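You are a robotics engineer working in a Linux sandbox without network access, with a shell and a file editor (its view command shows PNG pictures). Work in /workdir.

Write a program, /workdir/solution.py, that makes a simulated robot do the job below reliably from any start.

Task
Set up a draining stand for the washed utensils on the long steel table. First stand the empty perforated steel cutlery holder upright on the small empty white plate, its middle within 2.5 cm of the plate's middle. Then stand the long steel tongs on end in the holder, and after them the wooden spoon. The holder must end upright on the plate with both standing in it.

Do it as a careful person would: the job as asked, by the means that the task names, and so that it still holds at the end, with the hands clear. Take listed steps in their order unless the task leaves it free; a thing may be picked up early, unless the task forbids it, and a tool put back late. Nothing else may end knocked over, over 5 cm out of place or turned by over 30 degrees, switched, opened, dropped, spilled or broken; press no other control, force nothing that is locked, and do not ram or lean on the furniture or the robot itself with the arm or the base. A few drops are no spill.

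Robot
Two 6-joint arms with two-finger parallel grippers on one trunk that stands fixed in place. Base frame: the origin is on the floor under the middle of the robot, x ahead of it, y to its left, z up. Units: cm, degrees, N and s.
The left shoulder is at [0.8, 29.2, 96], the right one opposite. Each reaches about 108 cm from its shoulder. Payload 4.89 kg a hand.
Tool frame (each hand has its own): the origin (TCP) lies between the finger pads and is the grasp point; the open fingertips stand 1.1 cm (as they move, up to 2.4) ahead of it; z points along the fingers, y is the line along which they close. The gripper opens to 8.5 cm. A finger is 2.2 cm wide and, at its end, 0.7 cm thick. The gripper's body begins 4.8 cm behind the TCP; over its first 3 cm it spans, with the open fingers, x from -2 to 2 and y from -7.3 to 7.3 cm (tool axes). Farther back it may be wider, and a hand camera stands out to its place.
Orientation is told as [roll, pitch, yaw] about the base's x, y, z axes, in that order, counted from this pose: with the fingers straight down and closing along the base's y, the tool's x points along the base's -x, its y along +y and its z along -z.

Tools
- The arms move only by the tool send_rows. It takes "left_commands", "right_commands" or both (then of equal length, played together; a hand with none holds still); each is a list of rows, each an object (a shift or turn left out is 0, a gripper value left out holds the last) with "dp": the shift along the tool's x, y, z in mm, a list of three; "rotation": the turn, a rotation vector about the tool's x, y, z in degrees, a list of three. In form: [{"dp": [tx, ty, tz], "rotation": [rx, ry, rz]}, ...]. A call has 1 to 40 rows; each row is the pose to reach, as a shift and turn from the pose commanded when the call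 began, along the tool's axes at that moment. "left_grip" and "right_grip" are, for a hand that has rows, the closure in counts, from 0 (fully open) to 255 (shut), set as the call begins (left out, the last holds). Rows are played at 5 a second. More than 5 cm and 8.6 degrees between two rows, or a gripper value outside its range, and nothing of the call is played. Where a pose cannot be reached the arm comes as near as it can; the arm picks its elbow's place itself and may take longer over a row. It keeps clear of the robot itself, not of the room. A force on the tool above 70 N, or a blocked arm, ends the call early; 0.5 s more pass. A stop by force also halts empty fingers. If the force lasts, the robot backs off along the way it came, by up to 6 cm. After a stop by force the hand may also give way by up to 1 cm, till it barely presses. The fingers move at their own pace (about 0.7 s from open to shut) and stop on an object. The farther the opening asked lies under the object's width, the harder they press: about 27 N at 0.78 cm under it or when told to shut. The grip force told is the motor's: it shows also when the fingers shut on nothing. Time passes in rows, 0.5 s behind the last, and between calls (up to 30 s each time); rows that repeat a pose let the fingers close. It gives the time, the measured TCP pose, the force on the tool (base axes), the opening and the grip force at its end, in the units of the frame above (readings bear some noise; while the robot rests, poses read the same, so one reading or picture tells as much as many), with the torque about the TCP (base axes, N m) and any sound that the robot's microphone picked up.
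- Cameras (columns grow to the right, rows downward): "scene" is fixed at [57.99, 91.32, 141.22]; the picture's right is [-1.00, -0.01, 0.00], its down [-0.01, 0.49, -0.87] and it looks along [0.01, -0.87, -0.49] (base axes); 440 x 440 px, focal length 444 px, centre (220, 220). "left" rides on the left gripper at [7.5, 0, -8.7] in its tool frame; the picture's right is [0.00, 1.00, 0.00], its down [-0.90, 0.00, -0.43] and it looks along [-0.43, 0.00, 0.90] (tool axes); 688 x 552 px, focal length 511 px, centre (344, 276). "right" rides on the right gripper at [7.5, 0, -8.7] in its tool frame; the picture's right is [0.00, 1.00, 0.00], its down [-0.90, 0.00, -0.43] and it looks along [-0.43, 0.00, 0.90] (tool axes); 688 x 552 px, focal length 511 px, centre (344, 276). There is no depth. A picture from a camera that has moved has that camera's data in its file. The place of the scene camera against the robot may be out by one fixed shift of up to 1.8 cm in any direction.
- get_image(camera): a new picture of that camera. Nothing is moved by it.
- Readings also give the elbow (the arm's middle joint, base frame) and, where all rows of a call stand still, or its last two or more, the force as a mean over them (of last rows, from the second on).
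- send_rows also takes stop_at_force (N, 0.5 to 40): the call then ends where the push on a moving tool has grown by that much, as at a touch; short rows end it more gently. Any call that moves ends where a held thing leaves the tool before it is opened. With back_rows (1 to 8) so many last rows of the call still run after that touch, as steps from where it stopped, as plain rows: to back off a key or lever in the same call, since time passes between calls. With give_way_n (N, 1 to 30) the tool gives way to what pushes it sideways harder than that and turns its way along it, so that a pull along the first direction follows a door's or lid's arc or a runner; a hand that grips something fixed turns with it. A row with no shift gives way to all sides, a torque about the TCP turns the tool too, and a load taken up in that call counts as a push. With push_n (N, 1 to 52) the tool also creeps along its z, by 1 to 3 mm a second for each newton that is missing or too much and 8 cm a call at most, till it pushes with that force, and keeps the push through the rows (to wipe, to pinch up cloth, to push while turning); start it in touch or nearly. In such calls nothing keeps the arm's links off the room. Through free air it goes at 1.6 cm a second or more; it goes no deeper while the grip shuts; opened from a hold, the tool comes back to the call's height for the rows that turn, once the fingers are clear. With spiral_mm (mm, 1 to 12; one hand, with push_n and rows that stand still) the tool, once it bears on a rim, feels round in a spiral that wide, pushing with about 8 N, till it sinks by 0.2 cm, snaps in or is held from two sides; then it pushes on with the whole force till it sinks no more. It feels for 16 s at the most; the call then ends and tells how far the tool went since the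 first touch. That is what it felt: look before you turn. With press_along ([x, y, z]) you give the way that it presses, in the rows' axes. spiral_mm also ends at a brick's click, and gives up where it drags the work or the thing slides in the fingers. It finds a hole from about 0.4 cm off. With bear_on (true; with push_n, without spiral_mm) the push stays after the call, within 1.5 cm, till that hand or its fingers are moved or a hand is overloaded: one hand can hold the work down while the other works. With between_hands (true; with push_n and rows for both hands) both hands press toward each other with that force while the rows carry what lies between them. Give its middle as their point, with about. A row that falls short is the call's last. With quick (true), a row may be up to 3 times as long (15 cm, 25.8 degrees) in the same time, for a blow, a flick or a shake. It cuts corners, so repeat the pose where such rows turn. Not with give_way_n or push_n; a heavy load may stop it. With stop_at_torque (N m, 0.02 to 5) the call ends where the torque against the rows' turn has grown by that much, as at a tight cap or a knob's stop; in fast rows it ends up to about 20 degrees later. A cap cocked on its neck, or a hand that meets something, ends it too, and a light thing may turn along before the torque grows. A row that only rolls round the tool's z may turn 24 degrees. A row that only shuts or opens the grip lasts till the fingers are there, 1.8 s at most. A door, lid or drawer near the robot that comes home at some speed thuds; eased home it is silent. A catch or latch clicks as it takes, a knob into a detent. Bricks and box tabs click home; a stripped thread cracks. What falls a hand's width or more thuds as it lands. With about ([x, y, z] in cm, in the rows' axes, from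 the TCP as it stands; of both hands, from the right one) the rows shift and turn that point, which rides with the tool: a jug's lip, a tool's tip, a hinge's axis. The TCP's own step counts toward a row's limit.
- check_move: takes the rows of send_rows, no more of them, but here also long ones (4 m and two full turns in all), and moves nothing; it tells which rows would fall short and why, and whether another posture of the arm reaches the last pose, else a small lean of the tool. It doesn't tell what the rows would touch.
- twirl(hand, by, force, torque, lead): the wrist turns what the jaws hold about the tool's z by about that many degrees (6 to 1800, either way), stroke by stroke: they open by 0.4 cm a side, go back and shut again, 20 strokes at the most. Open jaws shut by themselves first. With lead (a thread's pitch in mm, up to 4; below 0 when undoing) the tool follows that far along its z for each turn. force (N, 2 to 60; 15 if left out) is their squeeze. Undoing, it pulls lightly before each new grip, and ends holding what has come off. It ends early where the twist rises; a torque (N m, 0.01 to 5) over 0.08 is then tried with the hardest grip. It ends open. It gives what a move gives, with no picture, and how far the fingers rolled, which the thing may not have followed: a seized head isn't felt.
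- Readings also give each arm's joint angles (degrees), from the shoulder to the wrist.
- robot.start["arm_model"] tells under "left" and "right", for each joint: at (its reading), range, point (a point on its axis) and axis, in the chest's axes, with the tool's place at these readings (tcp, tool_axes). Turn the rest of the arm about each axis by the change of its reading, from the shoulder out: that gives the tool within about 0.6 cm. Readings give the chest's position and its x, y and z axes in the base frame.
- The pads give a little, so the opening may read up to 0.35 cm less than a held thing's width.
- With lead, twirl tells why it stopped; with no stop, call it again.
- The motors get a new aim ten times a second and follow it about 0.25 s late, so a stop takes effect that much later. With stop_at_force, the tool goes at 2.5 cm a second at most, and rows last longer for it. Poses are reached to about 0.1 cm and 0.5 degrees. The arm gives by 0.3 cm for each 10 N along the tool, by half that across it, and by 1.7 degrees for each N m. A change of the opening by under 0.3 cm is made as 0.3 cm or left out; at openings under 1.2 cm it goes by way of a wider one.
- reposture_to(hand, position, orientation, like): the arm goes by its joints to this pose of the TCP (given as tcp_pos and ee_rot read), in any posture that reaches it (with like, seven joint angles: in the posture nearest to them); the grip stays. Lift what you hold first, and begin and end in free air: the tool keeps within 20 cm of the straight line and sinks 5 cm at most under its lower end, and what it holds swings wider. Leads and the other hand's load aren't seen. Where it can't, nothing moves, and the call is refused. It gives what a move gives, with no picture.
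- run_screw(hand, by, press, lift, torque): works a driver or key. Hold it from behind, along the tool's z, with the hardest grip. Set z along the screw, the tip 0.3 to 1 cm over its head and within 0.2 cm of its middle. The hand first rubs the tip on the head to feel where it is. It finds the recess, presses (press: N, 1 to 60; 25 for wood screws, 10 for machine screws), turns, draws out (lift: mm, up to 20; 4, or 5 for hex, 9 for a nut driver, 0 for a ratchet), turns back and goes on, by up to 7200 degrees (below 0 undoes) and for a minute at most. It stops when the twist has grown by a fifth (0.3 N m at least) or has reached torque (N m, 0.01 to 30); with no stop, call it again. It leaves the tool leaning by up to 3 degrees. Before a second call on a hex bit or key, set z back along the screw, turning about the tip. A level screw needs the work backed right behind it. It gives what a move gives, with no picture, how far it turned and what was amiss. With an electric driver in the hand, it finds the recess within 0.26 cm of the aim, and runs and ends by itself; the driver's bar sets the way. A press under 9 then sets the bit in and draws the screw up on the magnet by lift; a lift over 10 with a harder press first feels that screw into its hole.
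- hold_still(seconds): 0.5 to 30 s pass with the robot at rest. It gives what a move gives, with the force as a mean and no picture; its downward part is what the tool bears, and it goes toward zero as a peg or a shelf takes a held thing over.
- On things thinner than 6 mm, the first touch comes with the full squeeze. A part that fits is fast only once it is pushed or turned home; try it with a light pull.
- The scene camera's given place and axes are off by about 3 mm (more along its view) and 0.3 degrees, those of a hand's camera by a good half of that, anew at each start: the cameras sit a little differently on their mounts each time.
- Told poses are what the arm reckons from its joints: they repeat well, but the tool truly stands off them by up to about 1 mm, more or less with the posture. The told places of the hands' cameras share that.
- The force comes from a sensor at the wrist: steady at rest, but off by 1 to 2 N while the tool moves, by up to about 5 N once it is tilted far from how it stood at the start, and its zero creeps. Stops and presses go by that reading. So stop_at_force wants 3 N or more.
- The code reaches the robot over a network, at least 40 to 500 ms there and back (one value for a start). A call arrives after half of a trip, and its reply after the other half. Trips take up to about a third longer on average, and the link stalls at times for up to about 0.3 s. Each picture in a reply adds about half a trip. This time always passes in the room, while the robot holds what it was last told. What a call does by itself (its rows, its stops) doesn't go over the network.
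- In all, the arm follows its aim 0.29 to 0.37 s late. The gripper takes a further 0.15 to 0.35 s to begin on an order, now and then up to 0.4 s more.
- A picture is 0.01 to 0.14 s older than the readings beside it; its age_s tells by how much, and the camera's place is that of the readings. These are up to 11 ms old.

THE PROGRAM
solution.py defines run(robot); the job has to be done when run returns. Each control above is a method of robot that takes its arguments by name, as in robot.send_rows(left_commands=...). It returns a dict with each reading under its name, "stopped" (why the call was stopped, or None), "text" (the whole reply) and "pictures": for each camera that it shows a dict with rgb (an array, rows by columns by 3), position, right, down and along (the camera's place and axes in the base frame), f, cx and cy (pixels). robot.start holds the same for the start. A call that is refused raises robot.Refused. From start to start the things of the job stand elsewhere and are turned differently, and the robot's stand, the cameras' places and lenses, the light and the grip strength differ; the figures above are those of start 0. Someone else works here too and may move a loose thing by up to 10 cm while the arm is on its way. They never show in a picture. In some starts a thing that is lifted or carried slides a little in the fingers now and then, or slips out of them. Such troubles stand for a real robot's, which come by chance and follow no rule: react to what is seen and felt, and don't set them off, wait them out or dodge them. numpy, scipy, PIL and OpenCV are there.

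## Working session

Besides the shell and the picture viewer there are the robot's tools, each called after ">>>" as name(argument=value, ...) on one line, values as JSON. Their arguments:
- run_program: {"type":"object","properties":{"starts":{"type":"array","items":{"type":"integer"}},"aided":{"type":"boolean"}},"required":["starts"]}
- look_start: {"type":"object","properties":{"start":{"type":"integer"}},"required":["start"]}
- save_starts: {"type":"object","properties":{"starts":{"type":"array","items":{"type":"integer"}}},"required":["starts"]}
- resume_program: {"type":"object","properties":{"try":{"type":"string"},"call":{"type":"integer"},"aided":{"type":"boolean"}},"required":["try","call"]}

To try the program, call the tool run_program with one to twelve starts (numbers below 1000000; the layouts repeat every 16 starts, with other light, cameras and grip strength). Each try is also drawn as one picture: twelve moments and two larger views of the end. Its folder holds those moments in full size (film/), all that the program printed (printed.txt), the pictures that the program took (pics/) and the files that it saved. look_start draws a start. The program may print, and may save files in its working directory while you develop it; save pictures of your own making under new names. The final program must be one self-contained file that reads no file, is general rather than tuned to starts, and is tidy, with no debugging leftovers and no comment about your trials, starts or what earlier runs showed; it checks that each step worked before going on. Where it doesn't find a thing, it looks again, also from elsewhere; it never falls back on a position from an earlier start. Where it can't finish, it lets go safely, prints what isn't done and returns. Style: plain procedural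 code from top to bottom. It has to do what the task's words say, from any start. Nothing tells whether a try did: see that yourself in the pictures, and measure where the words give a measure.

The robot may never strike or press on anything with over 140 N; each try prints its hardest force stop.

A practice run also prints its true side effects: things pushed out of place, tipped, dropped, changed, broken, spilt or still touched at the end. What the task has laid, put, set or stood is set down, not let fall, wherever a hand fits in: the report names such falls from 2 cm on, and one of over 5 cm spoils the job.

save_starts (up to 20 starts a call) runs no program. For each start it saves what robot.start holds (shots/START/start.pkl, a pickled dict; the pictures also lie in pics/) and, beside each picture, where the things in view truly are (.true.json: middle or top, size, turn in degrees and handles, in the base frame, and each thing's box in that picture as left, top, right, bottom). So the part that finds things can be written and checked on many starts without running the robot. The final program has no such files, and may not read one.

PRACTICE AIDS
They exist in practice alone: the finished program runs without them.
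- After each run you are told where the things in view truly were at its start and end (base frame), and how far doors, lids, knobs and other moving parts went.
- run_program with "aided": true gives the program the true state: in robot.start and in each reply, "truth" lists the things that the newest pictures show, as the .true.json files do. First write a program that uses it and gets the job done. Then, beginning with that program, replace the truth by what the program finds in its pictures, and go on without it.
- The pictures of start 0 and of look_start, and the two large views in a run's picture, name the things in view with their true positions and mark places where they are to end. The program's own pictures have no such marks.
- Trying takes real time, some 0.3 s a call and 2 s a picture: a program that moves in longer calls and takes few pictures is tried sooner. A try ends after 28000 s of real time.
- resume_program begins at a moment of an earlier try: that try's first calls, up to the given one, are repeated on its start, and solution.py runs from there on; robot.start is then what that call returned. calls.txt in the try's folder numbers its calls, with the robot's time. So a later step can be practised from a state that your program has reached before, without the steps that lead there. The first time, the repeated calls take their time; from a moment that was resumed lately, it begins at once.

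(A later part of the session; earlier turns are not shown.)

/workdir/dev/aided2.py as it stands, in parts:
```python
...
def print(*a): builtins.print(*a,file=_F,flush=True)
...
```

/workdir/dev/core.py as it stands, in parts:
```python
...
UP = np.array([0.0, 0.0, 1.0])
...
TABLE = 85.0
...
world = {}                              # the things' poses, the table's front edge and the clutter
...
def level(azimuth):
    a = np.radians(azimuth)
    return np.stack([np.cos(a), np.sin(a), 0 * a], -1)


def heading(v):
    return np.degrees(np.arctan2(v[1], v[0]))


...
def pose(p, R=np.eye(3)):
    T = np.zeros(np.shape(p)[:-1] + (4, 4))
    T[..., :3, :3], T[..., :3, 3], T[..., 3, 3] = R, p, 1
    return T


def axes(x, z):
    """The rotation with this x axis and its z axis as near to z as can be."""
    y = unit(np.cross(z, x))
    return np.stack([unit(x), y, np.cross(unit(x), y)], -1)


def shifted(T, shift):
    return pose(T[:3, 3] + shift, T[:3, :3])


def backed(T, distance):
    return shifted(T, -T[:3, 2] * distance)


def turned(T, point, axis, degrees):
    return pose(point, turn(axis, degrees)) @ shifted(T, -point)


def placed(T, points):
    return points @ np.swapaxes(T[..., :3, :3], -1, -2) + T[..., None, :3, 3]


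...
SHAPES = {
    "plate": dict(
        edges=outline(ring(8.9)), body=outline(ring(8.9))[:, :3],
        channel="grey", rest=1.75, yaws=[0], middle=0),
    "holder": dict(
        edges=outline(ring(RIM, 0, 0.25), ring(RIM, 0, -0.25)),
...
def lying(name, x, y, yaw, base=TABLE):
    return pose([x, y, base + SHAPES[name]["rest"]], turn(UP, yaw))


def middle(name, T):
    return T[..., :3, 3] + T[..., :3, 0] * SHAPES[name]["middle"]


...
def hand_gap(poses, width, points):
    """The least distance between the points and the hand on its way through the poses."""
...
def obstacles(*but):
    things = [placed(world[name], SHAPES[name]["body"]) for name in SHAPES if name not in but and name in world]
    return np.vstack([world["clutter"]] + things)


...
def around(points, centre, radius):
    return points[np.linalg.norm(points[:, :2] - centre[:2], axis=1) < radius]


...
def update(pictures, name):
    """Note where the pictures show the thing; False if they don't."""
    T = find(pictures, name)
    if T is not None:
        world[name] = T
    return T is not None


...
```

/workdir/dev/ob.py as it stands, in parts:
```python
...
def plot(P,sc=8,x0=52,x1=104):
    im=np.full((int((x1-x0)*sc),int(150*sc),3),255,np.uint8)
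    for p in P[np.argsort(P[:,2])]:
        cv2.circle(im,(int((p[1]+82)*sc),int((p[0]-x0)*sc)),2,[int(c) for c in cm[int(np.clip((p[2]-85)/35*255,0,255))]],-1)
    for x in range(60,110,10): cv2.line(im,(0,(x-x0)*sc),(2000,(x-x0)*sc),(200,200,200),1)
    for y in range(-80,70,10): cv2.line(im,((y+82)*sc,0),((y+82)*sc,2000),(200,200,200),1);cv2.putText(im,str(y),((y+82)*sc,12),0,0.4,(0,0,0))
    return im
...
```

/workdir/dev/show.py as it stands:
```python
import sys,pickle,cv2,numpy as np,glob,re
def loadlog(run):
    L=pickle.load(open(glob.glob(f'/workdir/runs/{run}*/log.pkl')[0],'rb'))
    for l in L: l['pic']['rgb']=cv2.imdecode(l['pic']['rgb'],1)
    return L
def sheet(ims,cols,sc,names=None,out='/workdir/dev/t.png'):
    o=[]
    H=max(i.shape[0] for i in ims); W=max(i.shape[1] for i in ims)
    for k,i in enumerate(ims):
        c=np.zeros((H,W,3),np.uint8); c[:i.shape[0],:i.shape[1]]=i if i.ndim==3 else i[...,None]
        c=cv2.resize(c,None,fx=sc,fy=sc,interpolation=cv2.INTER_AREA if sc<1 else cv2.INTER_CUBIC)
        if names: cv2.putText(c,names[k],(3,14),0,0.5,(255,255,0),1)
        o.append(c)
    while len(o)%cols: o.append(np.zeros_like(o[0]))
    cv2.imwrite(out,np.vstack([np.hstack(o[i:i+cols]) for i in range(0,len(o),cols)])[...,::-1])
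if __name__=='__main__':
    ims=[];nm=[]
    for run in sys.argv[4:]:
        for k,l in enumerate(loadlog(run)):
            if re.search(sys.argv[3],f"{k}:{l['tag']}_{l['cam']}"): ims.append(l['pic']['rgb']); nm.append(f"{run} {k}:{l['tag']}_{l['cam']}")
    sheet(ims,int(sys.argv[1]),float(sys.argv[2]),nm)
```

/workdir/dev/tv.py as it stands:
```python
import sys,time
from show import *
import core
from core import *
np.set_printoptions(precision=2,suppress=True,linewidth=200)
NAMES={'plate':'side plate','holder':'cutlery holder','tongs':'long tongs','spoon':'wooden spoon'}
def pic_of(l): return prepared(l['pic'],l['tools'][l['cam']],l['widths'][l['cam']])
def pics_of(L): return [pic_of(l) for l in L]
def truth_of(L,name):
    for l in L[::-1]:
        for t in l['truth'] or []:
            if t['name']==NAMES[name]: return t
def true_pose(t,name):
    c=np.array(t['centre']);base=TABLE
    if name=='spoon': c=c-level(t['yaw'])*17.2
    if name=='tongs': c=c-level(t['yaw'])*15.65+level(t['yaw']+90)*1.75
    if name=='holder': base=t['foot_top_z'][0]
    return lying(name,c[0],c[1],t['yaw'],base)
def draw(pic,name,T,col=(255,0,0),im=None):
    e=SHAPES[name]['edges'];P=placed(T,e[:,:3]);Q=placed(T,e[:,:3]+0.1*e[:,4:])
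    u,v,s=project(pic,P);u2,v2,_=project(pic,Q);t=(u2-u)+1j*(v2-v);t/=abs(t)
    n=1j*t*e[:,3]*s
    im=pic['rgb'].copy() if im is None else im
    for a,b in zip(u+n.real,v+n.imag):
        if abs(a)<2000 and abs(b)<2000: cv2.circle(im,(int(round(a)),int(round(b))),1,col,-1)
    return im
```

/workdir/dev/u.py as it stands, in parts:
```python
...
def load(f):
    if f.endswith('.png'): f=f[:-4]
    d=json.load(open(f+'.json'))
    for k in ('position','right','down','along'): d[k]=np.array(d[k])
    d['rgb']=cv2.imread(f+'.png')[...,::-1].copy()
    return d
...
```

```bash
cd /workdir && sed -n 660,990p dev/core.py
```

```text
    splay = arm * TONGS_SPREAD if name == "tongs" else 0
    along = level(heading(T[:3, 0]) + splay)
    point = T[:3, 3] + along * s + T[:3, 1] * 0.05 * splay
    z = -along * np.sin(np.radians(20)) - UP * np.cos(np.radians(20))
    R = turn(along, roll) @ axes(z * (along @ z) - along, z)
    lowest = 1.1 * abs(R[2, 0]) + (width / 2 + 0.7) * abs(R[2, 1])
    G = pose(point - R[:, 2] * (2.4 + (TABLE + lowest - point[2]) / -R[2, 2]), R)
    return G, point, along


def beyond(name, points):
    """The points without those that the lying utensil all but touches."""
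    return points[cKDTree(placed(world[name], SHAPES[name]["body"])).query(points)[0] > 1.2]


def lifting_places(name):
    """Poses just over the table, the best first, where nothing hangs over the utensil and it is clear of the edge."""
    T, points = world[name], obstacles(name)
    overhead = cKDTree(points[points[:, 2] > TABLE + 2.5, :2])
    dx, dy, yaw = np.mgrid[-12:6.1:0.5, -10:12.1:1, -20:21:2].reshape(3, -1)
    spin = Rotation.from_rotvec(yaw[:, None] * UP, degrees=True).as_matrix()
    places = pose(middle(name, T) + np.stack([dx, dy, 0 * dx + 2.5], -1), spin) @ shifted(T, -middle(name, T))
    body = SHAPES[name]["body"][::2]
    spots = placed(places, body)[..., :2]
    gaps = np.minimum(overhead.query(spots, distance_upper_bound=4)[0], 4)
    foot_in, top_in = [spots[:, end, 0].min(1) - world["edge"] for end in (body[:, 0] < 2, body[:, 0] > 24)]
    cost = 0.15 * np.hypot(dx, dy) + 0.02 * abs(yaw) - 5 * np.minimum(gaps.min(1), 1.7) - 2 * gaps.mean(1)
    cost += 2 * np.maximum(0, 1.2 - foot_in) + 2 * np.maximum(0, 4 - top_in)
    order = [k for k in np.argsort(cost) if gaps[k].min() > 1 and top_in[k] > 0]
    return [places[order[k]] for k in np.unique(np.geomspace(1, 3000, 30).astype(int)) - 1 if k < len(order)]


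def way_out(name, G, held, places, points, margin):
    """Hand poses that draw a pinched utensil out from under things and lift it, or None."""
    tree = cKDTree(beyond(name, obstacles(name)))
    for place in places:
        L = place @ np.linalg.inv(world[name]) @ G
        way = [shifted(G, UP * 1.2), L, shifted(L, UP * (CARRY - L[2, 3]))]
        if thing_gap([P @ held for P in way], name, tree) > margin / 2 and hand_gap(way, 1, points) > margin:
            return way
    return None


def plan_pick(robot, hand, name, margin):
    """A grip on the lying utensil and a way out for it that keep the hand so far from all else, or None."""
    T, places = world[name], lifting_places(name)
    points = with_space_below(around(obstacles(name), middle(name, T), 38))
    best, width, arms = (18.5, 2.4, (1, -1)) if name == "tongs" else (19.5, 3.6, (0,))
    options = []
    for arm, s, roll in itertools.product(arms, (0, 1.5, -1.5, 3), (0, 5, -5, 10, -10, 15, -15)):
        G, point, along = rod_grip(name, T, arm, best + s, roll, width)
        gap = hand_gap([backed(G, 30), G], width, points)
        if gap > margin:
            cost = 0.5 * abs(s) + 0.15 * abs(roll) + 0.1 * point[0] - 1.5 * min(gap, 2.5)
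            held = np.linalg.inv(shifted(G, UP * 0.15)) @ turned(T, point, along, roll)
            options.append((cost, len(options), G, held))
    for _, _, G, held in sorted(options)[:12]:
        way = way_out(name, G, held, places, points, margin)
        if way and reachable(robot, hand, [backed(G, 30), G] + way):
            return G, width, held, way
    return None


def plan_drag(robot, hand, name):
    """Where the fingers hook behind the utensil's near side and where they draw it to, or None.

    It is drawn to the table's edge, with its wide end a little farther in so that it can't tip off.
    """
    T, points, centre = world[name], obstacles(name), middle(name, world[name])
    side = np.sign(T[0, 1])
    splay = -TONGS_SPREAD * side if name == "tongs" else 0
    along = level(heading(T[:3, 0]) + splay)
    back = np.cross(UP, along) * side
    pull = world["edge"] + 3.5 - centre[0]
    place = shifted(turned(T, centre, UP, -78 * side - heading(T[:3, 0])), [pull, 0, 0])
    if pull > -1 or back[0] < 0.7 or thing_gap([T, place], name, cKDTree(beyond(name, points))) < 0.3:
        return None
    options = []
    for s, slant in itertools.product((15.5, 17.5, 19.5, 22), (35, 43, 50, 57)):
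        point = T[:3, 3] + along * s - back * (0.35 if splay else -0.7)
        R = axes(-back - UP * np.tan(np.radians(slant)), -UP)
        corner = point + back * (0.7 + 1.4 * np.tan(np.radians(slant))) - UP * 0.75
        G = pose(corner - R @ [1.1, 0, 2.2], R)
        end = place @ np.linalg.inv(T) @ shifted(G, -back * 0.7)
        gap = hand_gap([backed(G, 25), G, end, backed(end, 25)], HOOK, points)
        camera = placed(G, np.array([[9.9, 0, -7.8], [6.0, 0, -7.8]]))
        if gap > 0.5 and np.all((camera[:, 2] > TABLE + 0.7) | (camera[:, 0] < world["edge"] - 1.2)):
            options.append((0.4 * abs(s - 17) + 0.03 * slant - 3 * min(gap, 2.2), len(options), G, end))
    return next(((G, end) for _, _, G, end in sorted(options) if reachable(robot, hand, [backed(G, 25), G, end])), None)


def drag(robot, hand, name, G, end):
    """Draw a lying utensil briskly out from under things with the tips of the open fingers."""
    move(robot, hand, [backed(G, 25)], width=HOOK)
    if reach_down(robot, hand, name, G, -G[:3, 2], G[:3, 0]):
        T = tool(hand)
        play(robot, hand, between([T, shifted(end, UP * (T[2, 3] + 0.4 - end[2, 3]))], 2, 6))
        move(robot, hand, [shifted(tool(hand), -tool(hand)[:3, 0] * 0.5)])
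    back_out(robot, hand, -tool(hand)[:3, 2], 25)


def lay_back(robot, hand, way):
    """Take the held utensil back along the way it was lifted, lay it on the table and let go."""
    move(robot, hand, [way[2]], cm=3, degrees=6)
    if not feel(robot, hand, [way[1]], 0.5, 5):
        feel(robot, hand, [shifted(way[1], -UP * 4)], 0.12, 4)
    grip(robot, hand, now[hand + "_gripper_width"] + 1.5)
    back_out(robot, hand, UP, CARRY - tool(hand)[2, 3])


def pick_utensil(robot, hand, name):
    """Pinch the lying utensil and lift it clear; gives its pose in the hand and the way it went, or None."""
    plan = plan_pick(robot, hand, name, 1.4)
    if plan is None:
        hook = plan_drag(robot, hand, name)
        if hook:
            drag(robot, hand, name, *hook)
            return None
    plan = plan or plan_pick(robot, hand, name, 0.9) or plan_pick(robot, hand, name, 0.4)
    if plan is None:
        park(robot, OTHER[hand])
        survey(robot, [name])
        return None
    G, opening, held, way = plan
    move(robot, hand, [backed(G, 30)], width=opening)
    if reach_down(robot, hand, name, G, -G[:3, 2], G[:3, 1]):
        grip(robot, hand, 0)
    if not holds(hand, name):
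        grip(robot, hand, opening)
        back_out(robot, hand, -G[:3, 2], 30)
        return None
    move(robot, hand, way[:2], cm=2.4, degrees=6)
    if holds(hand, name):
        move(robot, hand, way[2:], cm=2)
    if holds(hand, name):
        return held, way
    rest = [P for P in way[1:] if P[2, 3] > tool(hand)[2, 3] - 0.5]
    move(robot, hand, rest or way[2:], cm=2.5)
    return None


def upright(held, foot, mouth, azimuth):
    """The utensil's pose from its foot through a point of the holder's mouth, held from the given azimuth."""
    side = np.linalg.inv(held)[2, 2] * level(azimuth)
    return pose(foot, axes(mouth - foot, side))


def stand_options(hand, name):
    """Ways to put a utensil in: cost, then foot, entry and resting point at the rim, then the hand's azimuth."""
    rim = world["holder"][:3, 3]
    floor, radial = rim - UP * HOLDER_DEPTH, outward(hand, rim)
    for swing in (0, 12, -12, 24, -24, 36, -36):
        azimuth = radial + swing
        if name == "tongs":
            d = level(azimuth)
            yield 0.03 * abs(swing - 12 * SIDE[hand]), floor + 1.9 * d, rim + 1.0 * d, rim + 3.6 * d, azimuth
            continue
        for lean, aside in itertools.product(range(0, 360, 15), (0, 1.2, -1.2, 2.2, -2.2)):
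            d, off = level(lean), level(lean + 90) * aside
            back, front = np.sqrt(2.9 ** 2 - aside ** 2), np.sqrt(3.9 ** 2 - aside ** 2)
            yield (0.02 * abs(swing) + 0.5 * abs(aside), floor + off - back * d, rim + off + (front - 2.5) * d,
                   rim + off + front * d, azimuth)


def stand_way(held, option):
    """Hand poses from over the holder's mouth down to where the utensil leans on the rim."""
    _, foot, entry, rest, azimuth = option
    going_in, resting = upright(held, foot, entry, azimuth), upright(held, foot, rest, azimuth)
    way = [shifted(going_in, (entry - foot) * share) for share in (1.3, 0.3)] + [shifted(resting, UP * 1.5), resting]
    return [T @ np.linalg.inv(held) for T in way]


def plan_stand(robot, hand, name, held, tried):
    """The way in that keeps the hand and the utensil best clear of the rim, the other utensil and the clutter."""
    near = around(obstacles(name, "holder", "plate"), world["holder"][:3, 3], 40)
    tree = cKDTree(near)
    points = np.vstack([near, placed(world["holder"], SHAPES["holder"]["body"])])
    ranked = []
    for option in stand_options(hand, name):
        way = stand_way(held, option)
        if way[-1][2, 2] < -0.15 and all(np.linalg.norm(option[1] - foot) > 1.5 for foot in tried):
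            gap = thing_gap([T @ held for T in way], name, tree)
            ranked.append((option[0] - 4 * min(gap, 1.5), len(ranked), gap, option, way))
    checked = []
    for cost, index, gap, option, way in sorted(ranked)[:40]:
        room = hand_gap(way + [backed(way[-1], 8)], SHAPES[name]["pinch"][1] + 0.8, points)
        if gap > 0.15 and room > 0.3:
            checked.append((cost - 3 * min(room, 1.5), index, option, way))
    return next((option for _, _, option, way in sorted(checked) if reachable(robot, hand, way)), None)


def side_view(hand):
    """Where the free hand watches from, square to the hand that works."""
    rim = world["holder"][:3, 3]
    return viewpoint(rim + UP * 17, outward(OTHER[hand], rim) - 90 * SIDE[hand], 70, 57)


def in_hand(picture, hand, name, held):
    """The utensil's pose in the fingers as the picture shows it, or as before if it isn't made out."""
    pinch = np.array([0, 0, 1.6])
    guesses = [tool(hand) @ turned(held @ pose([slide, 0, 0]), pinch, [0, 1, 0], swing)
               for swing in np.arange(-40, 41, 1.5) for slide in (-2, 0, 2)]
    pivot = placed(np.linalg.inv(held), pinch[None])[0]
    T, shares = fit([picture], name, guesses, [1.5, 0.05, 0.3, 2, 1.5, 0.5], pivot, 1500, world["holder"][2, 3])
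    return np.linalg.inv(tool(hand)) @ T if len(shares) and shares.mean() > SEEN else held


def put_in(robot, hand, name, held):
    """Stand the held utensil in the holder and let go; False if it is still in the hand."""
    tried = []
    for _ in range(4):
        option = plan_stand(robot, hand, name, held, tried)
        if option is None:
            return False
        move(robot, hand, [shifted(stand_way(held, option)[0], UP * 2)], cm=2.5, degrees=5)
        if not holds(hand, name):
            return True
        picture = look(robot, OTHER[hand])
        holder = refit([picture], "holder", world["holder"])
        if holder is None:
            return False
        moved = apart(holder, world["holder"]) > 0.8
        world["holder"] = holder if moved else world["holder"]
        before, held = held, in_hand(picture, hand, name, held)
        if moved or np.linalg.norm(held[:3, 3] - before[:3, 3]) > 2.5:
            continue

        way = stand_way(held, option)
        move(robot, hand, way[:1], cm=1, degrees=3)
        if not feel(robot, hand, way[1:3], 0.45, 4):
            feel(robot, hand, [shifted(way[3], -UP * 2)], 0.08, 3)
        if holds(hand, name) and (tool(hand) @ held)[2, 3] > option[1][2] + 1.9:
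            tried.append(option[1])
            move(robot, hand, [P for P in way[1::-1] if P[2, 3] > tool(hand)[2, 3]] or way[:1], cm=1.5, degrees=3)
            continue

        world[name] = tool(hand) @ held
        grip(robot, hand, SHAPES[name]["pinch"][1] + 0.8)
        T = tool(hand)
        move(robot, hand, [backed(T, 5)], cm=0.5)
        move(robot, hand, [backed(T, 12), shifted(backed(T, 18), UP * 12)])
        return True
    return False


def leaning_guesses(name, count=12000):
    """Poses in which a utensil may stand in the holder, most with the foot at the wall or leaning on the rim."""
    rim = world["holder"][:3, 3]
    at_foot, at_mouth, facing = level(chance.uniform(0, 360, (3, count)))
    foot = rim - UP * HOLDER_DEPTH + at_foot * 3.8 * np.minimum(np.sqrt(chance.uniform(0, 1.5, (count, 1))), 1)
    reach = chance.normal(SHAPES[name]["leans_at"], 0.25, (count, 1))
    reach *= np.minimum(chance.uniform(0.2, 5, (count, 1)), 1)
    return pose(foot, axes(rim + at_mouth * reach - foot, facing))


def fit_standing(pictures, name, guesses):
    """The mean share of the utensil's outline that matches over the holder's rim, and its pose there."""
    rim = world["holder"][:3, 3]
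    T, _ = fit(pictures, name, guesses, [0.8, 0.4, 0.4, 15, 2.5, 2.5], tries=1500, above=rim[2])
    T, shares = fit(pictures, name, T, [3, 0.1, 0.1, 60 if name == "spoon" else 5, 0.3, 0.3], tries=1500, above=rim[2])
    foot = T[:3, 3] - rim + UP * HOLDER_DEPTH
    standing = np.linalg.norm(foot[:2]) < RIM and abs(foot[2]) < 5 and T[2, 0] > 0.75
    return shares.mean() if standing and sum(shares > SEEN) >= 2 else 0, T


def stands_in_holder(pictures, name):
    """Whether the pictures show the utensil standing on the holder's floor; notes its pose if so."""
    batches = [world[name]] + [leaning_guesses(name) for _ in range(3)]
    share, T = max((fit_standing(pictures, name, guesses) for guesses in batches), key=lambda found: found[0])
    if share < SEEN * (1 + 1.3 / len(pictures)):
        return False
    world[name] = T
    return True


def inspect(robot, names):
    """Look at the stand with both hands, again from elsewhere if need be; gives those utensils that stand in it."""
    found, pictures = [], []
    for azimuth, slant in ((55, 55), (30, 65), (75, 45)):
        target = world["plate"][:3, 3] + UP * 17
        pictures += [look(robot, hand, viewpoint(target, -azimuth * SIDE[hand], slant, 50)) for hand in SIDE]
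        unseen = [name for name in ("plate", "holder") if not update(pictures[-2:], name)]
        found += [name for name in names if name not in found and stands_in_holder(pictures, name)]
        if not unseen and len(found) == len(names):
            break
    for name in unseen:
        locate(robot, "left", name)
    return found


def stand_utensil(robot, name, inside):
    """One try at standing a utensil on end in the holder; gives the utensils that stand in it afterwards."""
    hand = "left" if middle(name, world[name])[1] > world["holder"][1, 3] else "right"
    move(robot, OTHER[hand], [side_view(OTHER[hand])], width=OPEN)
    if locate(robot, hand, name):
        picked = pick_utensil(robot, hand, name)
        if not picked:
            return inside
        held, way = picked
        if not put_in(robot, hand, name, held):
            lay_back(robot, hand, way)
            return inspect(robot, inside)
    return inspect(robot, inside + [name])


# ---------------------------------------------------------------- the job

def undone(inside):
    """The things that aren't in their places, in the order of the job; the holder is judged harder while empty."""
    off_plate = apart(world["holder"], world["plate"]) > (CENTRED if inside else CENTRED - 0.7)
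    return ["holder"] * int(off_plate) + [name for name in UTENSILS if name not in inside]


def run(robot):
    now.update(robot.start)
    missing = survey(robot, SHAPES)
    inside, tries = [], dict.fromkeys(SHAPES, 0)
    while not missing and undone(inside) and tries[undone(inside)[0]] < TRIES:
        name = undone(inside)[0]
        tries[name] += 1
        inside = stand_holder(robot, inside) if name == "holder" else stand_utensil(robot, name, inside)
    for hand in SIDE:
        park(robot, hand)
    if missing:
        print("Nothing is done. Not found:", ", ".join(missing))
    elif undone(inside):
        print("Not done. Not in place:", ", ".join(undone(inside)))
    else:
        print(f"Done. The holder is {apart(world['holder'], world['plate']):.1f} cm off the plate's middle.")
```

```bash
cd /workdir && ls runs | tail -40; sed -n 30,60p runs/036_start61/calls.txt | cut -c1-220; cat dev/diag.py; cat dev/harness.py; cat dev/ed.py
```

```text
030_start39
031_start32
032_start40
032_start41
032_start42
032_start43
032_start44
032_start45
032_start46
032_start47
033_start40
033_start41
033_start43
033_start44
033_start45
033_start47
034_start40
034_start41
034_start43
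034_start44
034_start45
034_start47
035_start48
035_start49
035_start50
035_start51
035_start52
035_start53
035_start54
035_start55
036_start56
036_start57
036_start58
036_start59
036_start60
036_start61
036_start62
036_start63
037_start59
038_start60
30 30.8 s get_image
31 41.2 s check_move
32 44.5 s send_rows
33 47.2 s send_rows
34 48.8 s send_rows
35 48.8 s get_image
36 50.7 s send_rows
37 50.7 s get_image
38 54.1 s send_rows
39 54.2 s get_image
40 57.0 s send_rows
41 59.1 s send_rows
42 59.2 s check_move
43 64.7 s send_rows
44 66.7 s send_rows
45 66.7 s get_image
46 68.7 s send_rows
47 68.8 s get_image
48 71.3 s send_rows
49 73.1 s send_rows
50 75.0 s send_rows
51 77.7 s send_rows
52 77.8 s get_image
53 79.6 s send_rows
54 79.6 s get_image
55 80.2 s check_move
56 81.9 s send_rows
57 84.7 s send_rows
58 86.2 s send_rows
59 86.2 s get_image
60 88.2 s send_rows

_play2=play
def play(robot,hand,poses,width=None,**o):
    r=_play2(robot,hand,poses,width,**o)
    if hand=='right' and WATCH[0]:
        q=robot.get_image(camera='left')
        log('    TRUTH',[(t["name"][:9],t["centre"],t["yaw"],t["tilt"]) for t in q["truth"] if t["name"] in("griddle turner","long tongs") or (t["name"]=="serving spoon")])
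    return r
WATCH=[0]
def _run(robot):
    now.update(robot.start)
    survey(robot,SHAPES)
    look(robot,"left",viewpoint([72,-40,92],-75,62,62)); WATCH[0]=1
    for k in range(4):
        locate(robot,'right','tongs')
        if pick_utensil(robot,'right','tongs'): break


# ================= practice harness (not part of the final program)
import builtins, pickle, time, traceback
_F=open('out.txt','w'); LOG=[]; TRUTH={}
def log(*a): builtins.print(*a,file=_F,flush=True)
np.set_printoptions(precision=2,suppress=True,linewidth=200)
NAMES={'plate':'side plate','holder':'cutlery holder','tongs':'long tongs','spoon':'wooden spoon'}
def _tr(name):
    t=TRUTH.get(NAMES[name]); return t and (t['centre'],t.get('yaw'),t.get('tilt'),t.get('foot_top_z'))
def _short(v):
    if isinstance(v,np.ndarray) and v.shape==(4,4): return f'<{v[:3,3]} x{v[:3,0]}>'
    if isinstance(v,np.ndarray): return str(v) if v.size<8 else f'arr{v.shape}'
    if isinstance(v,dict): return 'pic'
    if isinstance(v,(list,tuple)): return '['+','.join(_short(k) for k in v[:6])+']'
    if isinstance(v,float): return '%.2f'%v
    return str(v) if isinstance(v,(str,int,bool,np.bool_,type(None))) else ''
def _wrap(fn,args=True):
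    f=globals()[fn]
    def g(*a,**k):
        t=time.process_time(); r=f(*a,**k)
        names=[x for x in a if isinstance(x,str)]
        log(f"  {fn}{names} -> {_short(r)} cpu {time.process_time()-t:.1f}",*[_tr(n) for n in names if n in NAMES and fn in('fit','stands_in_holder','put_in','reach_down')])
        return r
    globals()[fn]=g
for fn in 'fit plan_holder plan_drag plan_pick plan_stand reach_down pick_holder carry_holder locate put_in stands_in_holder reachable lay_back survey inspect'.split(): _wrap(fn)
_play=play
def play(robot,hand,poses,width=None,**o):
    r=_play(robot,hand,poses,width,**o)
    for t in now.get('truth') or []: TRUTH[t['name']]=t
    E=np.linalg.inv(poses[-1])@tool(hand); e=np.linalg.norm(E[:3,3])
    log(f"t={now['time']} {hand[0]} {now[hand+'_tcp_pos']} {now[hand+'_ee_rot']} w {now[hand+'_gripper_width']} F {now[hand+'_contact_force']}",o or '',('ERR %.1f q %s'%(e,now[hand+'_joint angles'])) if e>0.4 and r else '',('STOP '+now['stopped'][:70]) if now['stopped'] else '',[l for l in now['text'].split('\n') if 'sound' in l or 'thud' in l] or '')
    return r
def look(robot,hand,T=None):
    import sys
    if T is not None: move(robot,hand,[T],width=OPEN)
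    r=robot.get_image(camera=hand); p=r['pictures'][hand]
    for t in r.get('truth') or []: TRUTH[t['name']]=t
    f=sys._getframe(1); tag=f.f_code.co_name if f.f_code.co_name[0]!='<' else f.f_back.f_code.co_name
    LOG.append(dict(tag=tag,cam=hand,truth=r.get('truth'),pic=dict(p),tools={h:tool(h) for h in SIDE},widths={h:now[h+'_gripper_width'] for h in SIDE},world={k:v for k,v in world.items() if k!='clutter'}))
    log('  pic',len(LOG)-1,tag,hand)
    return prepared(p,tool(hand),now[hand+'_gripper_width'])
_run=run
def run(robot):
    now['arm_model']={'left':{'point':[[6.,42.,0.]]},'right':{'point':[[6.,-42.,0.]]}}
    try: _run(robot)
    except Exception: log(traceback.format_exc()); raise
    finally:
        for l in LOG: l['pic']['rgb']=cv2.imencode('.png',l['pic']['rgb'])[1]
        pickle.dump(LOG,open('log.pkl','wb')); pickle.dump(world,open('world.pkl','wb'))
        log('END',[(n,_tr(n)) for n in NAMES])
class Ed:
    def __init__(s,f='core.py'): s.f=f; s.s=open(f).read()
    def rep(s,a,b):
        assert s.s.count(a)==1,(s.s.count(a),a)
        s.s=s.s.replace(a,b)
    def cut(s,a,b,new):
        i=s.s.index(a); j=s.s.index(b,i) if b else len(s.s)
        s.s=s.s[:i]+new+s.s[j:]
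    def save(s): open(s.f,'w').write(s.s)
```

```bash
cd /workdir && grep -v "^  pic" runs/038_start60/out.txt | cut -c1-230 | tail -60; ls runs/038_start60 runs/038_start60/film; cat dev/t8.py
```

```text
  fit['tongs'] -> [<[ 76.02 -20.57  85.8 ] x[ 0.04 -1.    0.  ]>,[0.49 0.41]] cpu 0.2 ([74.7, -36.4, 86.3], -88.0, 0, [85.0, 87.6])
  locate['right', 'tongs'] -> True cpu 1.4
  plan_pick['right', 'tongs'] -> None cpu 2.0
  reachable['right'] -> True cpu 0.0
  plan_drag['right', 'tongs'] -> [<[ 75.21 -42.58  87.31] x[-0.64  0.05 -0.77]>,<[ 67.08 -42.81  87.31] x[-0.64 -0.06 -0.77]>] cpu 0.1
t=200.3 r [56.07, -41.05, 103.38] [-0.1, -50.2, -4.6] w 3.0 F [-1.6, -1.1, 0.4]    
    TRUTH [('long tong', [74.7, -36.4, 86.3], -88.0, 0), ('griddle t', [77.2, -44.5, 99.4], -74.0, 9), ('serving s', [83.3, -40.7, 100.0], 119.0, 81), ('serving s', [85.0, -37.3, 99.3], 136.0, 101), ('serving s', [85.8, -43.4, 99.
t=202.4 r [63.78, -41.61, 96.86] [-0.2, -49.9, -4.6] w 3.0 F [-1.9, -0.6, -0.1]    
    TRUTH [('long tong', [74.7, -36.4, 86.3], -88.0, 0), ('griddle t', [77.2, -44.5, 99.4], -74.0, 9), ('serving s', [83.3, -40.7, 100.0], 119.0, 81), ('serving s', [85.0, -37.3, 99.3], 136.0, 101), ('serving s', [85.8, -43.4, 99.
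  fit['tongs'] -> [<[ 76.19 -20.73  85.8 ] x[ 0.04 -1.    0.  ]>,[0.6]] cpu 0.1 ([74.7, -36.4, 86.3], -88.0, 0, [85.0, 87.6])
t=204.7 r [71.53, -42.3, 90.58] [-0.1, -49.9, -4.6] w 3.0 F [-1.8, -1.2, 0.7]    
    TRUTH [('long tong', [74.7, -36.4, 86.3], -88.0, 0), ('griddle t', [77.2, -44.5, 99.4], -74.0, 9), ('serving s', [83.3, -40.7, 100.0], 119.0, 81), ('serving s', [85.0, -37.3, 99.3], 136.0, 101), ('serving s', [85.8, -43.4, 99.
  fit['tongs'] -> [<[ 77.1  -20.98  85.8 ] x[ 0.03 -1.    0.  ]>,[0.51]] cpu 0.1 ([74.7, -36.4, 86.3], -88.0, 0, [85.0, 87.6])
t=208.1 r [75.34, -42.63, 87.93] [-0.2, -49.9, -5.1] w 3.0 F [-1.8, -1.2, 0.0] {'stop_at_force': 5}   
    TRUTH [('long tong', [74.7, -36.4, 86.3], -88.0, 0), ('griddle t', [77.2, -44.5, 99.4], -74.0, 9), ('serving s', [83.3, -40.7, 100.0], 119.0, 81), ('serving s', [85.0, -37.3, 99.3], 136.0, 101), ('serving s', [85.8, -43.4, 99.
t=212.4 r [76.1, -42.61, 87.51] [0.5, -49.9, -5.1] w 3.0 F [-1.7, -0.8, 1.0] {'stop_at_force': 4}  STOP stopped in row 18 (right hand): the force on the tool changed by as mu 
    TRUTH [('long tong', [74.7, -36.4, 86.3], -88.0, 0), ('griddle t', [77.2, -44.5, 99.4], -74.0, 9), ('serving s', [83.3, -40.7, 100.0], 119.0, 81), ('serving s', [85.0, -37.3, 99.3], 136.0, 101), ('serving s', [85.8, -43.4, 99.
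t=213.5 r [76.12, -42.64, 87.7] [0.6, -49.9, -5.2] w 3.0 F [-1.7, -0.8, -0.2]    
    TRUTH [('long tong', [74.7, -36.4, 86.3], -88.0, 0), ('griddle t', [77.2, -44.5, 99.4], -74.0, 9), ('serving s', [83.3, -40.7, 100.0], 119.0, 81), ('serving s', [85.0, -37.3, 99.3], 136.0, 101), ('serving s', [85.8, -43.4, 99.
  fit['tongs'] -> [<[ 76.58 -22.76  85.8 ] x[ 0.04 -1.    0.  ]>,[0.35]] cpu 0.1 ([74.7, -36.4, 86.3], -88.0, 0, [85.0, 87.6])
  reach_down['right', 'tongs'] -> True cpu 0.4 ([74.7, -36.4, 86.3], -88.0, 0, [85.0, 87.6])
t=215.5 r [67.06, -42.8, 88.1] [-0.2, -50.6, 5.1] w 3.0 F [-0.9, -0.6, 1.4]    
    TRUTH [('long tong', [68.1, -36.7, 86.3], -96.0, 0), ('griddle t', [77.2, -44.5, 99.3], -74.0, 9), ('serving s', [83.3, -40.7, 100.0], 119.0, 81), ('serving s', [85.0, -37.3, 99.3], 136.0, 101), ('serving s', [85.8, -43.4, 99.
t=216.6 r [67.36, -42.78, 88.44] [-0.3, -50.4, 5.1] w 3.0 F [-1.7, -0.7, -0.5]    
    TRUTH [('long tong', [68.0, -36.6, 86.3], -95.0, 0), ('griddle t', [76.8, -45.1, 96.2], -71.0, 28), ('serving s', [83.3, -40.7, 100.0], 119.0, 81), ('serving s', [85.0, -37.3, 99.3], 136.0, 101), ('serving s', [85.8, -43.4, 99
t=218.2 r [64.32, -43.02, 90.99] [-0.3, -50.5, 5.1] w 3.0 F [-1.5, -0.7, -0.2]    
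    TRUTH [('long tong', [68.0, -36.6, 86.3], -95.0, 0), ('griddle t', [76.7, -45.2, 96.2], -71.0, 28), ('serving s', [83.3, -40.7, 100.0], 119.0, 81), ('serving s', [85.0, -37.3, 99.3], 136.0, 101), ('serving s', [85.8, -43.4, 99
t=220.7 r [48.2, -44.45, 104.46] [-0.1, -50.2, 5.0] w 3.0 F [-1.4, -0.6, -0.3]    
    TRUTH [('long tong', [68.0, -36.6, 86.3], -95.0, 0), ('griddle t', [76.7, -45.2, 96.2], -71.0, 28), ('serving s', [83.3, -40.7, 100.0], 119.0, 81), ('serving s', [85.0, -37.3, 99.3], 136.0, 101), ('serving s', [85.8, -43.4, 99
t=223.3 r [60.31, -32.03, 123.89] [-0.2, -5.6, 0.0] w 8.52 F [-0.1, -0.5, -0.4]    
    TRUTH [('long tong', [68.0, -36.6, 86.3], -95.0, 0), ('serving s', [83.3, -40.7, 100.0], 119.0, 81), ('serving s', [85.0, -37.3, 99.3], 136.0, 101), ('serving s', [85.8, -43.4, 99.7], 92.0, 86), ('serving s', [88.7, -34.9, 100
t=225.3 r [66.73, -42.15, 126.39] [0.2, 4.4, 0.0] w 8.52 F [-0.2, -0.1, -0.4]    
    TRUTH [('long tong', [68.0, -36.6, 86.3], -95.0, 0), ('serving s', [83.3, -40.7, 100.0], 119.0, 81), ('serving s', [85.0, -37.3, 99.3], 136.0, 101), ('serving s', [85.8, -43.4, 99.7], 92.0, 86), ('serving s', [88.5, -45.8, 100
  fit['tongs'] -> [<[ 71.37 -21.08  85.8 ] x[-0.09 -1.    0.  ]>,[0.44 0.44]] cpu 0.2 ([68.0, -36.6, 86.3], -95.0, 0, [85.0, 87.6])
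  locate['right', 'tongs'] -> True cpu 1.5
  reachable['right'] -> True cpu 0.0
  plan_pick['right', 'tongs'] -> [<[ 66.7  -41.26  87.63] x[0.2  0.92 0.34]>,2.40,<[18.78  0.35  8.94] x[-0.93  0.12 -0.34]>,[<[ 66.7  -41.26  88.83] x[0.2  0.92 0.34]>,<[ 67.36 -43.    90.13] x[-0.06  0.94  0.34]>,<[ 67.36 -43.  
t=233.1 r [64.53, -51.34, 115.92] [0.1, 19.8, -102.1] w 2.44 F [0.3, 0.7, 0.1]    
    TRUTH [('long tong', [68.0, -36.6, 86.3], -95.0, 0), ('serving s', [83.3, -40.7, 100.0], 119.0, 81), ('griddle t', [76.7, -45.2, 96.2], -71.0, 28), ('serving s', [85.8, -43.4, 99.7], 92.0, 86), ('serving s', [88.5, -45.8, 100.
t=235.5 r [65.57, -46.24, 101.67] [-0.1, 19.9, -102.0] w 2.44 F [0.6, 0.2, 0.4]    
    TRUTH [('long tong', [68.0, -36.6, 86.3], -95.0, 0), ('griddle t', [76.7, -45.2, 96.2], -71.0, 28), ('serving s', [83.3, -40.7, 100.0], 119.0, 81), ('serving s', [85.8, -43.4, 99.7], 92.0, 86), ('serving s', [85.0, -37.3, 99.3
  fit['tongs'] -> [<[ 71.53 -20.36  85.8 ] x[-0.09 -1.    0.  ]>,[0.61]] cpu 0.1 ([68.0, -36.6, 86.3], -95.0, 0, [85.0, 87.6])
t=237.5 r [66.3, -42.89, 92.38] [-0.1, 19.9, -102.0] w 2.44 F [0.6, 0.0, 0.5]    
    TRUTH [('long tong', [68.0, -36.6, 86.3], -95.0, 0), ('griddle t', [76.7, -45.2, 96.2], -71.0, 28), ('serving s', [83.3, -40.7, 100.0], 119.0, 81), ('serving s', [85.0, -37.3, 99.3], 136.0, 101), ('serving s', [85.8, -43.4, 99
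  fit['tongs'] -> [<[ 71.31 -21.1   85.8 ] x[-0.09 -1.    0.  ]>,[0.56]] cpu 0.1 ([68.0, -36.6, 86.3], -95.0, 0, [85.0, 87.6])
t=240.8 r [66.6, -41.55, 88.53] [-0.1, 20.4, -102.0] w 2.44 F [0.6, 0.2, 0.4] {'stop_at_force': 5}   
    TRUTH [('long tong', [68.0, -36.6, 86.3], -95.0, 0), ('griddle t', [76.7, -45.2, 96.2], -71.0, 28), ('serving s', [83.3, -40.7, 100.0], 119.0, 81), ('serving s', [85.0, -37.3, 99.3], 136.0, 101), ('serving s', [85.8, -43.4, 99
t=244.9 r [66.63, -41.27, 87.72] [-0.1, 19.9, -102.1] w 2.44 F [-0.1, 0.5, 1.2] {'stop_at_force': 4}  STOP stopped in row 17 (right hand): the force on the tool changed by as mu 
    TRUTH [('long tong', [68.0, -36.6, 86.3], -95.0, 0), ('griddle t', [76.7, -45.2, 96.2], -71.0, 28), ('serving s', [83.3, -40.7, 100.0], 119.0, 81), ('serving s', [85.0, -37.3, 99.3], 136.0, 101), ('serving s', [85.8, -43.4, 99
t=245.9 r [66.62, -41.28, 87.91] [-0.1, 19.9, -102.1] w 2.44 F [0.2, 0.2, -0.1]    
    TRUTH [('long tong', [68.0, -36.6, 86.3], -95.0, 0), ('griddle t', [76.7, -45.2, 96.2], -71.0, 28), ('serving s', [83.3, -40.7, 100.0], 119.0, 81), ('serving s', [85.0, -37.3, 99.3], 136.0, 101), ('serving s', [85.8, -43.4, 99
  fit['tongs'] -> [<[ 71.55 -21.    85.8 ] x[-0.1  -0.99  0.  ]>,[0.49]] cpu 0.1 ([68.0, -36.6, 86.3], -95.0, 0, [85.0, 87.6])
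  reach_down['right', 'tongs'] -> True cpu 0.4 ([68.0, -36.6, 86.3], -95.0, 0, [85.0, 87.6])
t=248.7 r [66.63, -41.28, 87.91] [-0.1, 19.9, -102.2] w 0.24 F [0.6, 0.5, 0.0]    
    TRUTH [('long tong', [68.1, -36.6, 86.3], -95.0, 0), ('griddle t', [76.7, -45.2, 96.2], -71.0, 28), ('serving s', [83.3, -40.7, 100.0], 119.0, 81), ('serving s', [85.0, -37.3, 99.3], 136.0, 101), ('serving s', [85.8, -43.4, 99
t=250.6 r [67.27, -43.0, 90.2] [0.6, 19.7, -86.2] w 0.24 F [-2.0, 0.9, -1.4]    
    TRUTH [('long tong', [67.4, -38.1, 88.5], -80.0, 1), ('griddle t', [75.8, -46.1, 97.1], -65.0, 28), ('serving s', [83.3, -40.7, 100.0], 119.0, 81), ('serving s', [85.0, -37.3, 99.3], 136.0, 101), ('serving s', [85.8, -43.4, 99
t=256.2 r [67.61, -43.09, 120.92] [-0.3, 20.2, -85.7] w 0.24 F [0.2, 0.3, -1.3]    
    TRUTH [('long tong', [67.7, -38.2, 119.3], -79.0, 1), ('serving s', [83.3, -40.7, 100.0], 119.0, 81), ('serving s', [85.8, -43.4, 99.7], 92.0, 87), ('serving s', [85.0, -37.3, 99.3], 136.0, 101), ('serving s', [88.5, -45.8, 10
END [('plate', ([75.6, -1.2, 85.9], -165.0, 0, [85.0, 86.8])), ('holder', ([75.0, -0.9, 92.5], -116.0, 0, [85.7, 99.2])), ('tongs', ([67.7, -38.2, 119.3], -79.0, 1, [117.8, 120.7])), ('spoon', ([71.0, 30.8, 85.8], -90.0, 0, [85.0,
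runs/038_start60:
calls.txt
film
film.png
log.pkl
out.txt
pics
printed.txt
solution.py
world.pkl

runs/038_start60/film:
00_0s.png
01_19s.png
02_40s.png
03_66s.png
04_82s.png
05_100s.png
06_114s.png
07_140s.png
08_159s.png
09_200s.png
10_225s.png
11_256s.png
from tv import *
import pickle,glob,sys
run=sys.argv[1]
W=pickle.load(open(glob.glob(f'../runs/{run}*/world.pkl')[0],'rb'))
L=loadlog(run);k=[i for i,l in enumerate(L) if l['tag']=='locate'][-1 if 0 else 0];world.update(L[k]['world']);world['clutter']=W['clutter']
T0=true_pose(truth_of(L[:10],'tongs'),'tongs'); sh=np.array([T0[0,3]-67.6,T0[1,3]+27.1,0]); print(sh)
core.reachable=lambda *a:True
a,b=np.array([70.6,-27.5,86.2])+sh,np.array([76.2,-45.4,95.7])+sh
H=cKDTree(a+np.linspace(0,1.3,80)[:,None]*(b-a))
def tg(T): return H.query(placed(T,SHAPES['tongs']['body']))[0].min()-1.2
def desc(p): return f"G {p[0][:3,3]-sh} roll {np.degrees(np.arcsin(p[0][2,1])):.0f} handgap {hand_gap([backed(p[0],30),p[0]]+p[3],2.4,H.data)-1.2:.1f} com {middle('tongs',p[3][1]@p[2])[0]-world['edge']:.1f} tg {tg(p[3][1]@p[2]):.1f} yaw {heading((p[3][1]@p[2])[:3,0]):.0f} y {(p[3][1]@p[2])[1,3]-sh[1]:.1f}"
for dx,dy,yaw in [(0,0,0),(0.4,0,0),(-1.7,3,-6),(3.4,6.7,-8),(0,8,0),(0,8,-12),(2,6,10),(2,9,5),(5,7,-10),(6,8,0),(4,4,-12),(1,5,-5),(-2,8,-6),(-2,-4,-10),(8,5,-10)]:
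    world['tongs']=shifted(turned(T0,middle('tongs',T0),UP,yaw),[dx,dy,0]);t=time.time()
    p=plan_pick(None,'right','tongs',1.4);s=''
    if p: s=desc(p)
    else:
        d=plan_drag(None,'right','tongs')
        if d:
            s=f"drag {d[0][:3,3]-sh} gap {hand_gap([backed(d[0],25),d[0]],3,obstacles('tongs')):.1f} -> {d[1][0,3]-sh[0]:.1f}"
            world['tongs']=d[1]@np.linalg.inv(shifted(d[0],-unit(d[0][:3,2]*[1,1,0])*0.7))@world['tongs'];p=plan_pick(None,'right','tongs',1.4)
            s+=f" yaw {heading(world['tongs'][:3,0]):.0f} com {middle('tongs',world['tongs'])[0]-world['edge']:.1f} slant {np.degrees(np.arccos(-d[0][2,2])):.0f} tg {tg(world['tongs']):.1f} then {p and desc(p)}"
        else: s='none; 0.9: %s'%bool(plan_pick(None,'right','tongs',0.9))
    print(dx,dy,yaw,s,'%.1fs'%(time.time()-t))
```

View /workdir/start0/pics/000_scene.png

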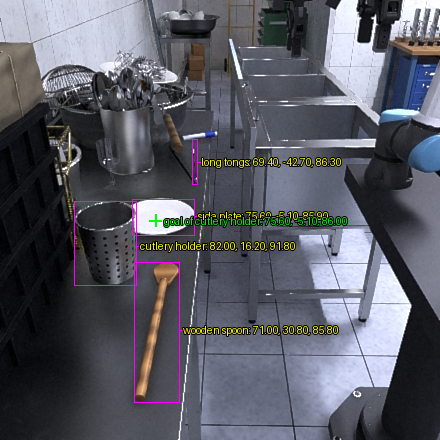

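```bash
cd /workdir/dev && cat tv.py && cat > t18.py <<'EOF'
from tv import *
import pickle,glob,sys
W=pickle.load(open('../runs/038_start60/world.pkl','rb'))
world.update(W); print(W['edge'],len(W['clutter']))
world['tongs']=lying('tongs',76.02,-20.57,-88)
name='tongs'
T, points, centre = world[name], obstacles(name), middle(name, world[name])
side = np.sign(T[0, 1]); splay=-7*side
along = level(heading(T[:3, 0]) + splay); back = np.cross(UP, along) * side
pull = world["edge"] + 3.5 - centre[0]
place = shifted(turned(T, centre, UP, -78 * side - heading(T[:3, 0])), [pull, 0, 0])
for op in (3,5,7):
  for s in (11.5,13.5,15.5,17.5,19.5,22):
    row=[]
    for slant in (35,43,50,57,63):
        point = T[:3, 3] + along * s - back * 0.35
        R = axes(-back - UP * np.tan(np.radians(slant)), -UP)
        corner = point + back * (0.7 + 1.4 * np.tan(np.radians(slant))) - UP * 0.75
        G = pose(corner - R @ [1.1, 0, 2.2], R)
        end = place @ np.linalg.inv(T) @ shifted(G, -back * 0.7)
        camera = placed(G, np.array([[9.9, 0, -7.8], [6.0, 0, -7.8]]))
        ok=np.all((camera[:, 2] > TABLE + 0.7) | (camera[:, 0] < world["edge"] - 1.2))
        row.append('%.1f%s'%(hand_gap([backed(G, 25), G, end, backed(end, 25)], op, points),' ' if ok else 'c'))
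    print(op,s,row)
import matplotlib; matplotlib.use('Agg'); import matplotlib.pyplot as plt
p=around(points,centre,28)
f,a=plt.subplots(1,2,figsize=(14,7)); b=placed(T,SHAPES['tongs']['body'])
s=a[0].scatter(p[:,0],p[:,1],c=p[:,2],s=5,cmap='jet');a[0].plot(b[:,0],b[:,1],'k.',ms=2);a[0].axis('equal');plt.colorbar(s)
q=p[(p[:,1]>-48)&(p[:,1]<-25)];s=a[1].scatter(q[:,0],q[:,2],c=q[:,1],s=5,cmap='jet');a[1].plot(b[:,0],b[:,2],'k.',ms=2);a[1].axis('equal');plt.colorbar(s)
plt.savefig('t.png',dpi=70)
EOF
python3 t18.py
```

```text
import sys,time
from show import *
import core
from core import *
np.set_printoptions(precision=2,suppress=True,linewidth=200)
NAMES={'plate':'side plate','holder':'cutlery holder','tongs':'long tongs','spoon':'wooden spoon'}
def pic_of(l): return prepared(l['pic'],l['tools'][l['cam']],l['widths'][l['cam']])
def pics_of(L): return [pic_of(l) for l in L]
def truth_of(L,name):
    for l in L[::-1]:
        for t in l['truth'] or []:
            if t['name']==NAMES[name]: return t
def true_pose(t,name):
    c=np.array(t['centre']);base=TABLE
    if name=='spoon': c=c-level(t['yaw'])*17.2
    if name=='tongs': c=c-level(t['yaw'])*15.65+level(t['yaw']+90)*1.75
    if name=='holder': base=t['foot_top_z'][0]
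    return lying(name,c[0],c[1],t['yaw'],base)
def draw(pic,name,T,col=(255,0,0),im=None):
    e=SHAPES[name]['edges'];P=placed(T,e[:,:3]);Q=placed(T,e[:,:3]+0.1*e[:,4:])
    u,v,s=project(pic,P);u2,v2,_=project(pic,Q);t=(u2-u)+1j*(v2-v);t/=abs(t)
    n=1j*t*e[:,3]*s
    im=pic['rgb'].copy() if im is None else im
    for a,b in zip(u+n.real,v+n.imag):
        if abs(a)<2000 and abs(b)<2000: cv2.circle(im,(int(round(a)),int(round(b))),1,col,-1)
    return im
64.75 10156
3 11.5 ['0.0 ', '0.0 ', '0.0c', '0.0c', '0.5c']
3 13.5 ['0.0 ', '0.0 ', '0.0c', '0.5c', '1.0c']
3 15.5 ['0.0 ', '0.0 ', '0.3 ', '1.0c', '1.7c']
3 17.5 ['0.0 ', '0.1 ', '0.9 ', '1.7c', '2.2c']
3 19.5 ['0.0 ', '0.9 ', '1.7 ', '2.3c', '2.9c']
3 22 ['0.3 ', '1.4 ', '2.5 ', '3.5 ', '4.2c']
5 11.5 ['0.0 ', '0.0 ', '0.0c', '0.0c', '0.5c']
5 13.5 ['0.0 ', '0.0 ', '0.0c', '0.5c', '1.0c']
5 15.5 ['0.0 ', '0.0 ', '0.3 ', '1.0c', '1.7c']
5 17.5 ['0.0 ', '0.1 ', '0.9 ', '1.7c', '2.2c']
5 19.5 ['0.0 ', '0.9 ', '1.7 ', '2.3c', '2.9c']
5 22 ['0.3 ', '1.4 ', '2.5 ', '3.5 ', '4.2c']
7 11.5 ['0.0 ', '0.0 ', '0.0c', '0.0c', '0.5c']
7 13.5 ['0.0 ', '0.0 ', '0.0c', '0.5c', '1.0c']
7 15.5 ['0.0 ', '0.0 ', '0.3 ', '1.0c', '1.7c']
7 17.5 ['0.0 ', '0.1 ', '0.9 ', '1.7c', '2.2c']
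7 19.5 ['0.0 ', '0.9 ', '1.7 ', '2.3c', '2.9c']
7 22 ['0.3 ', '1.4 ', '2.5 ', '3.5 ', '4.2c']Traceback (most recent call last):
  File "/workdir/dev/t18.py", line 25, in <module>
    import matplotlib; matplotlib.use('Agg'); import matplotlib.pyplot as plt
    ^^^^^^^^^^^^^^^^^
ModuleNotFoundError: No module named 'matplotlib'
```

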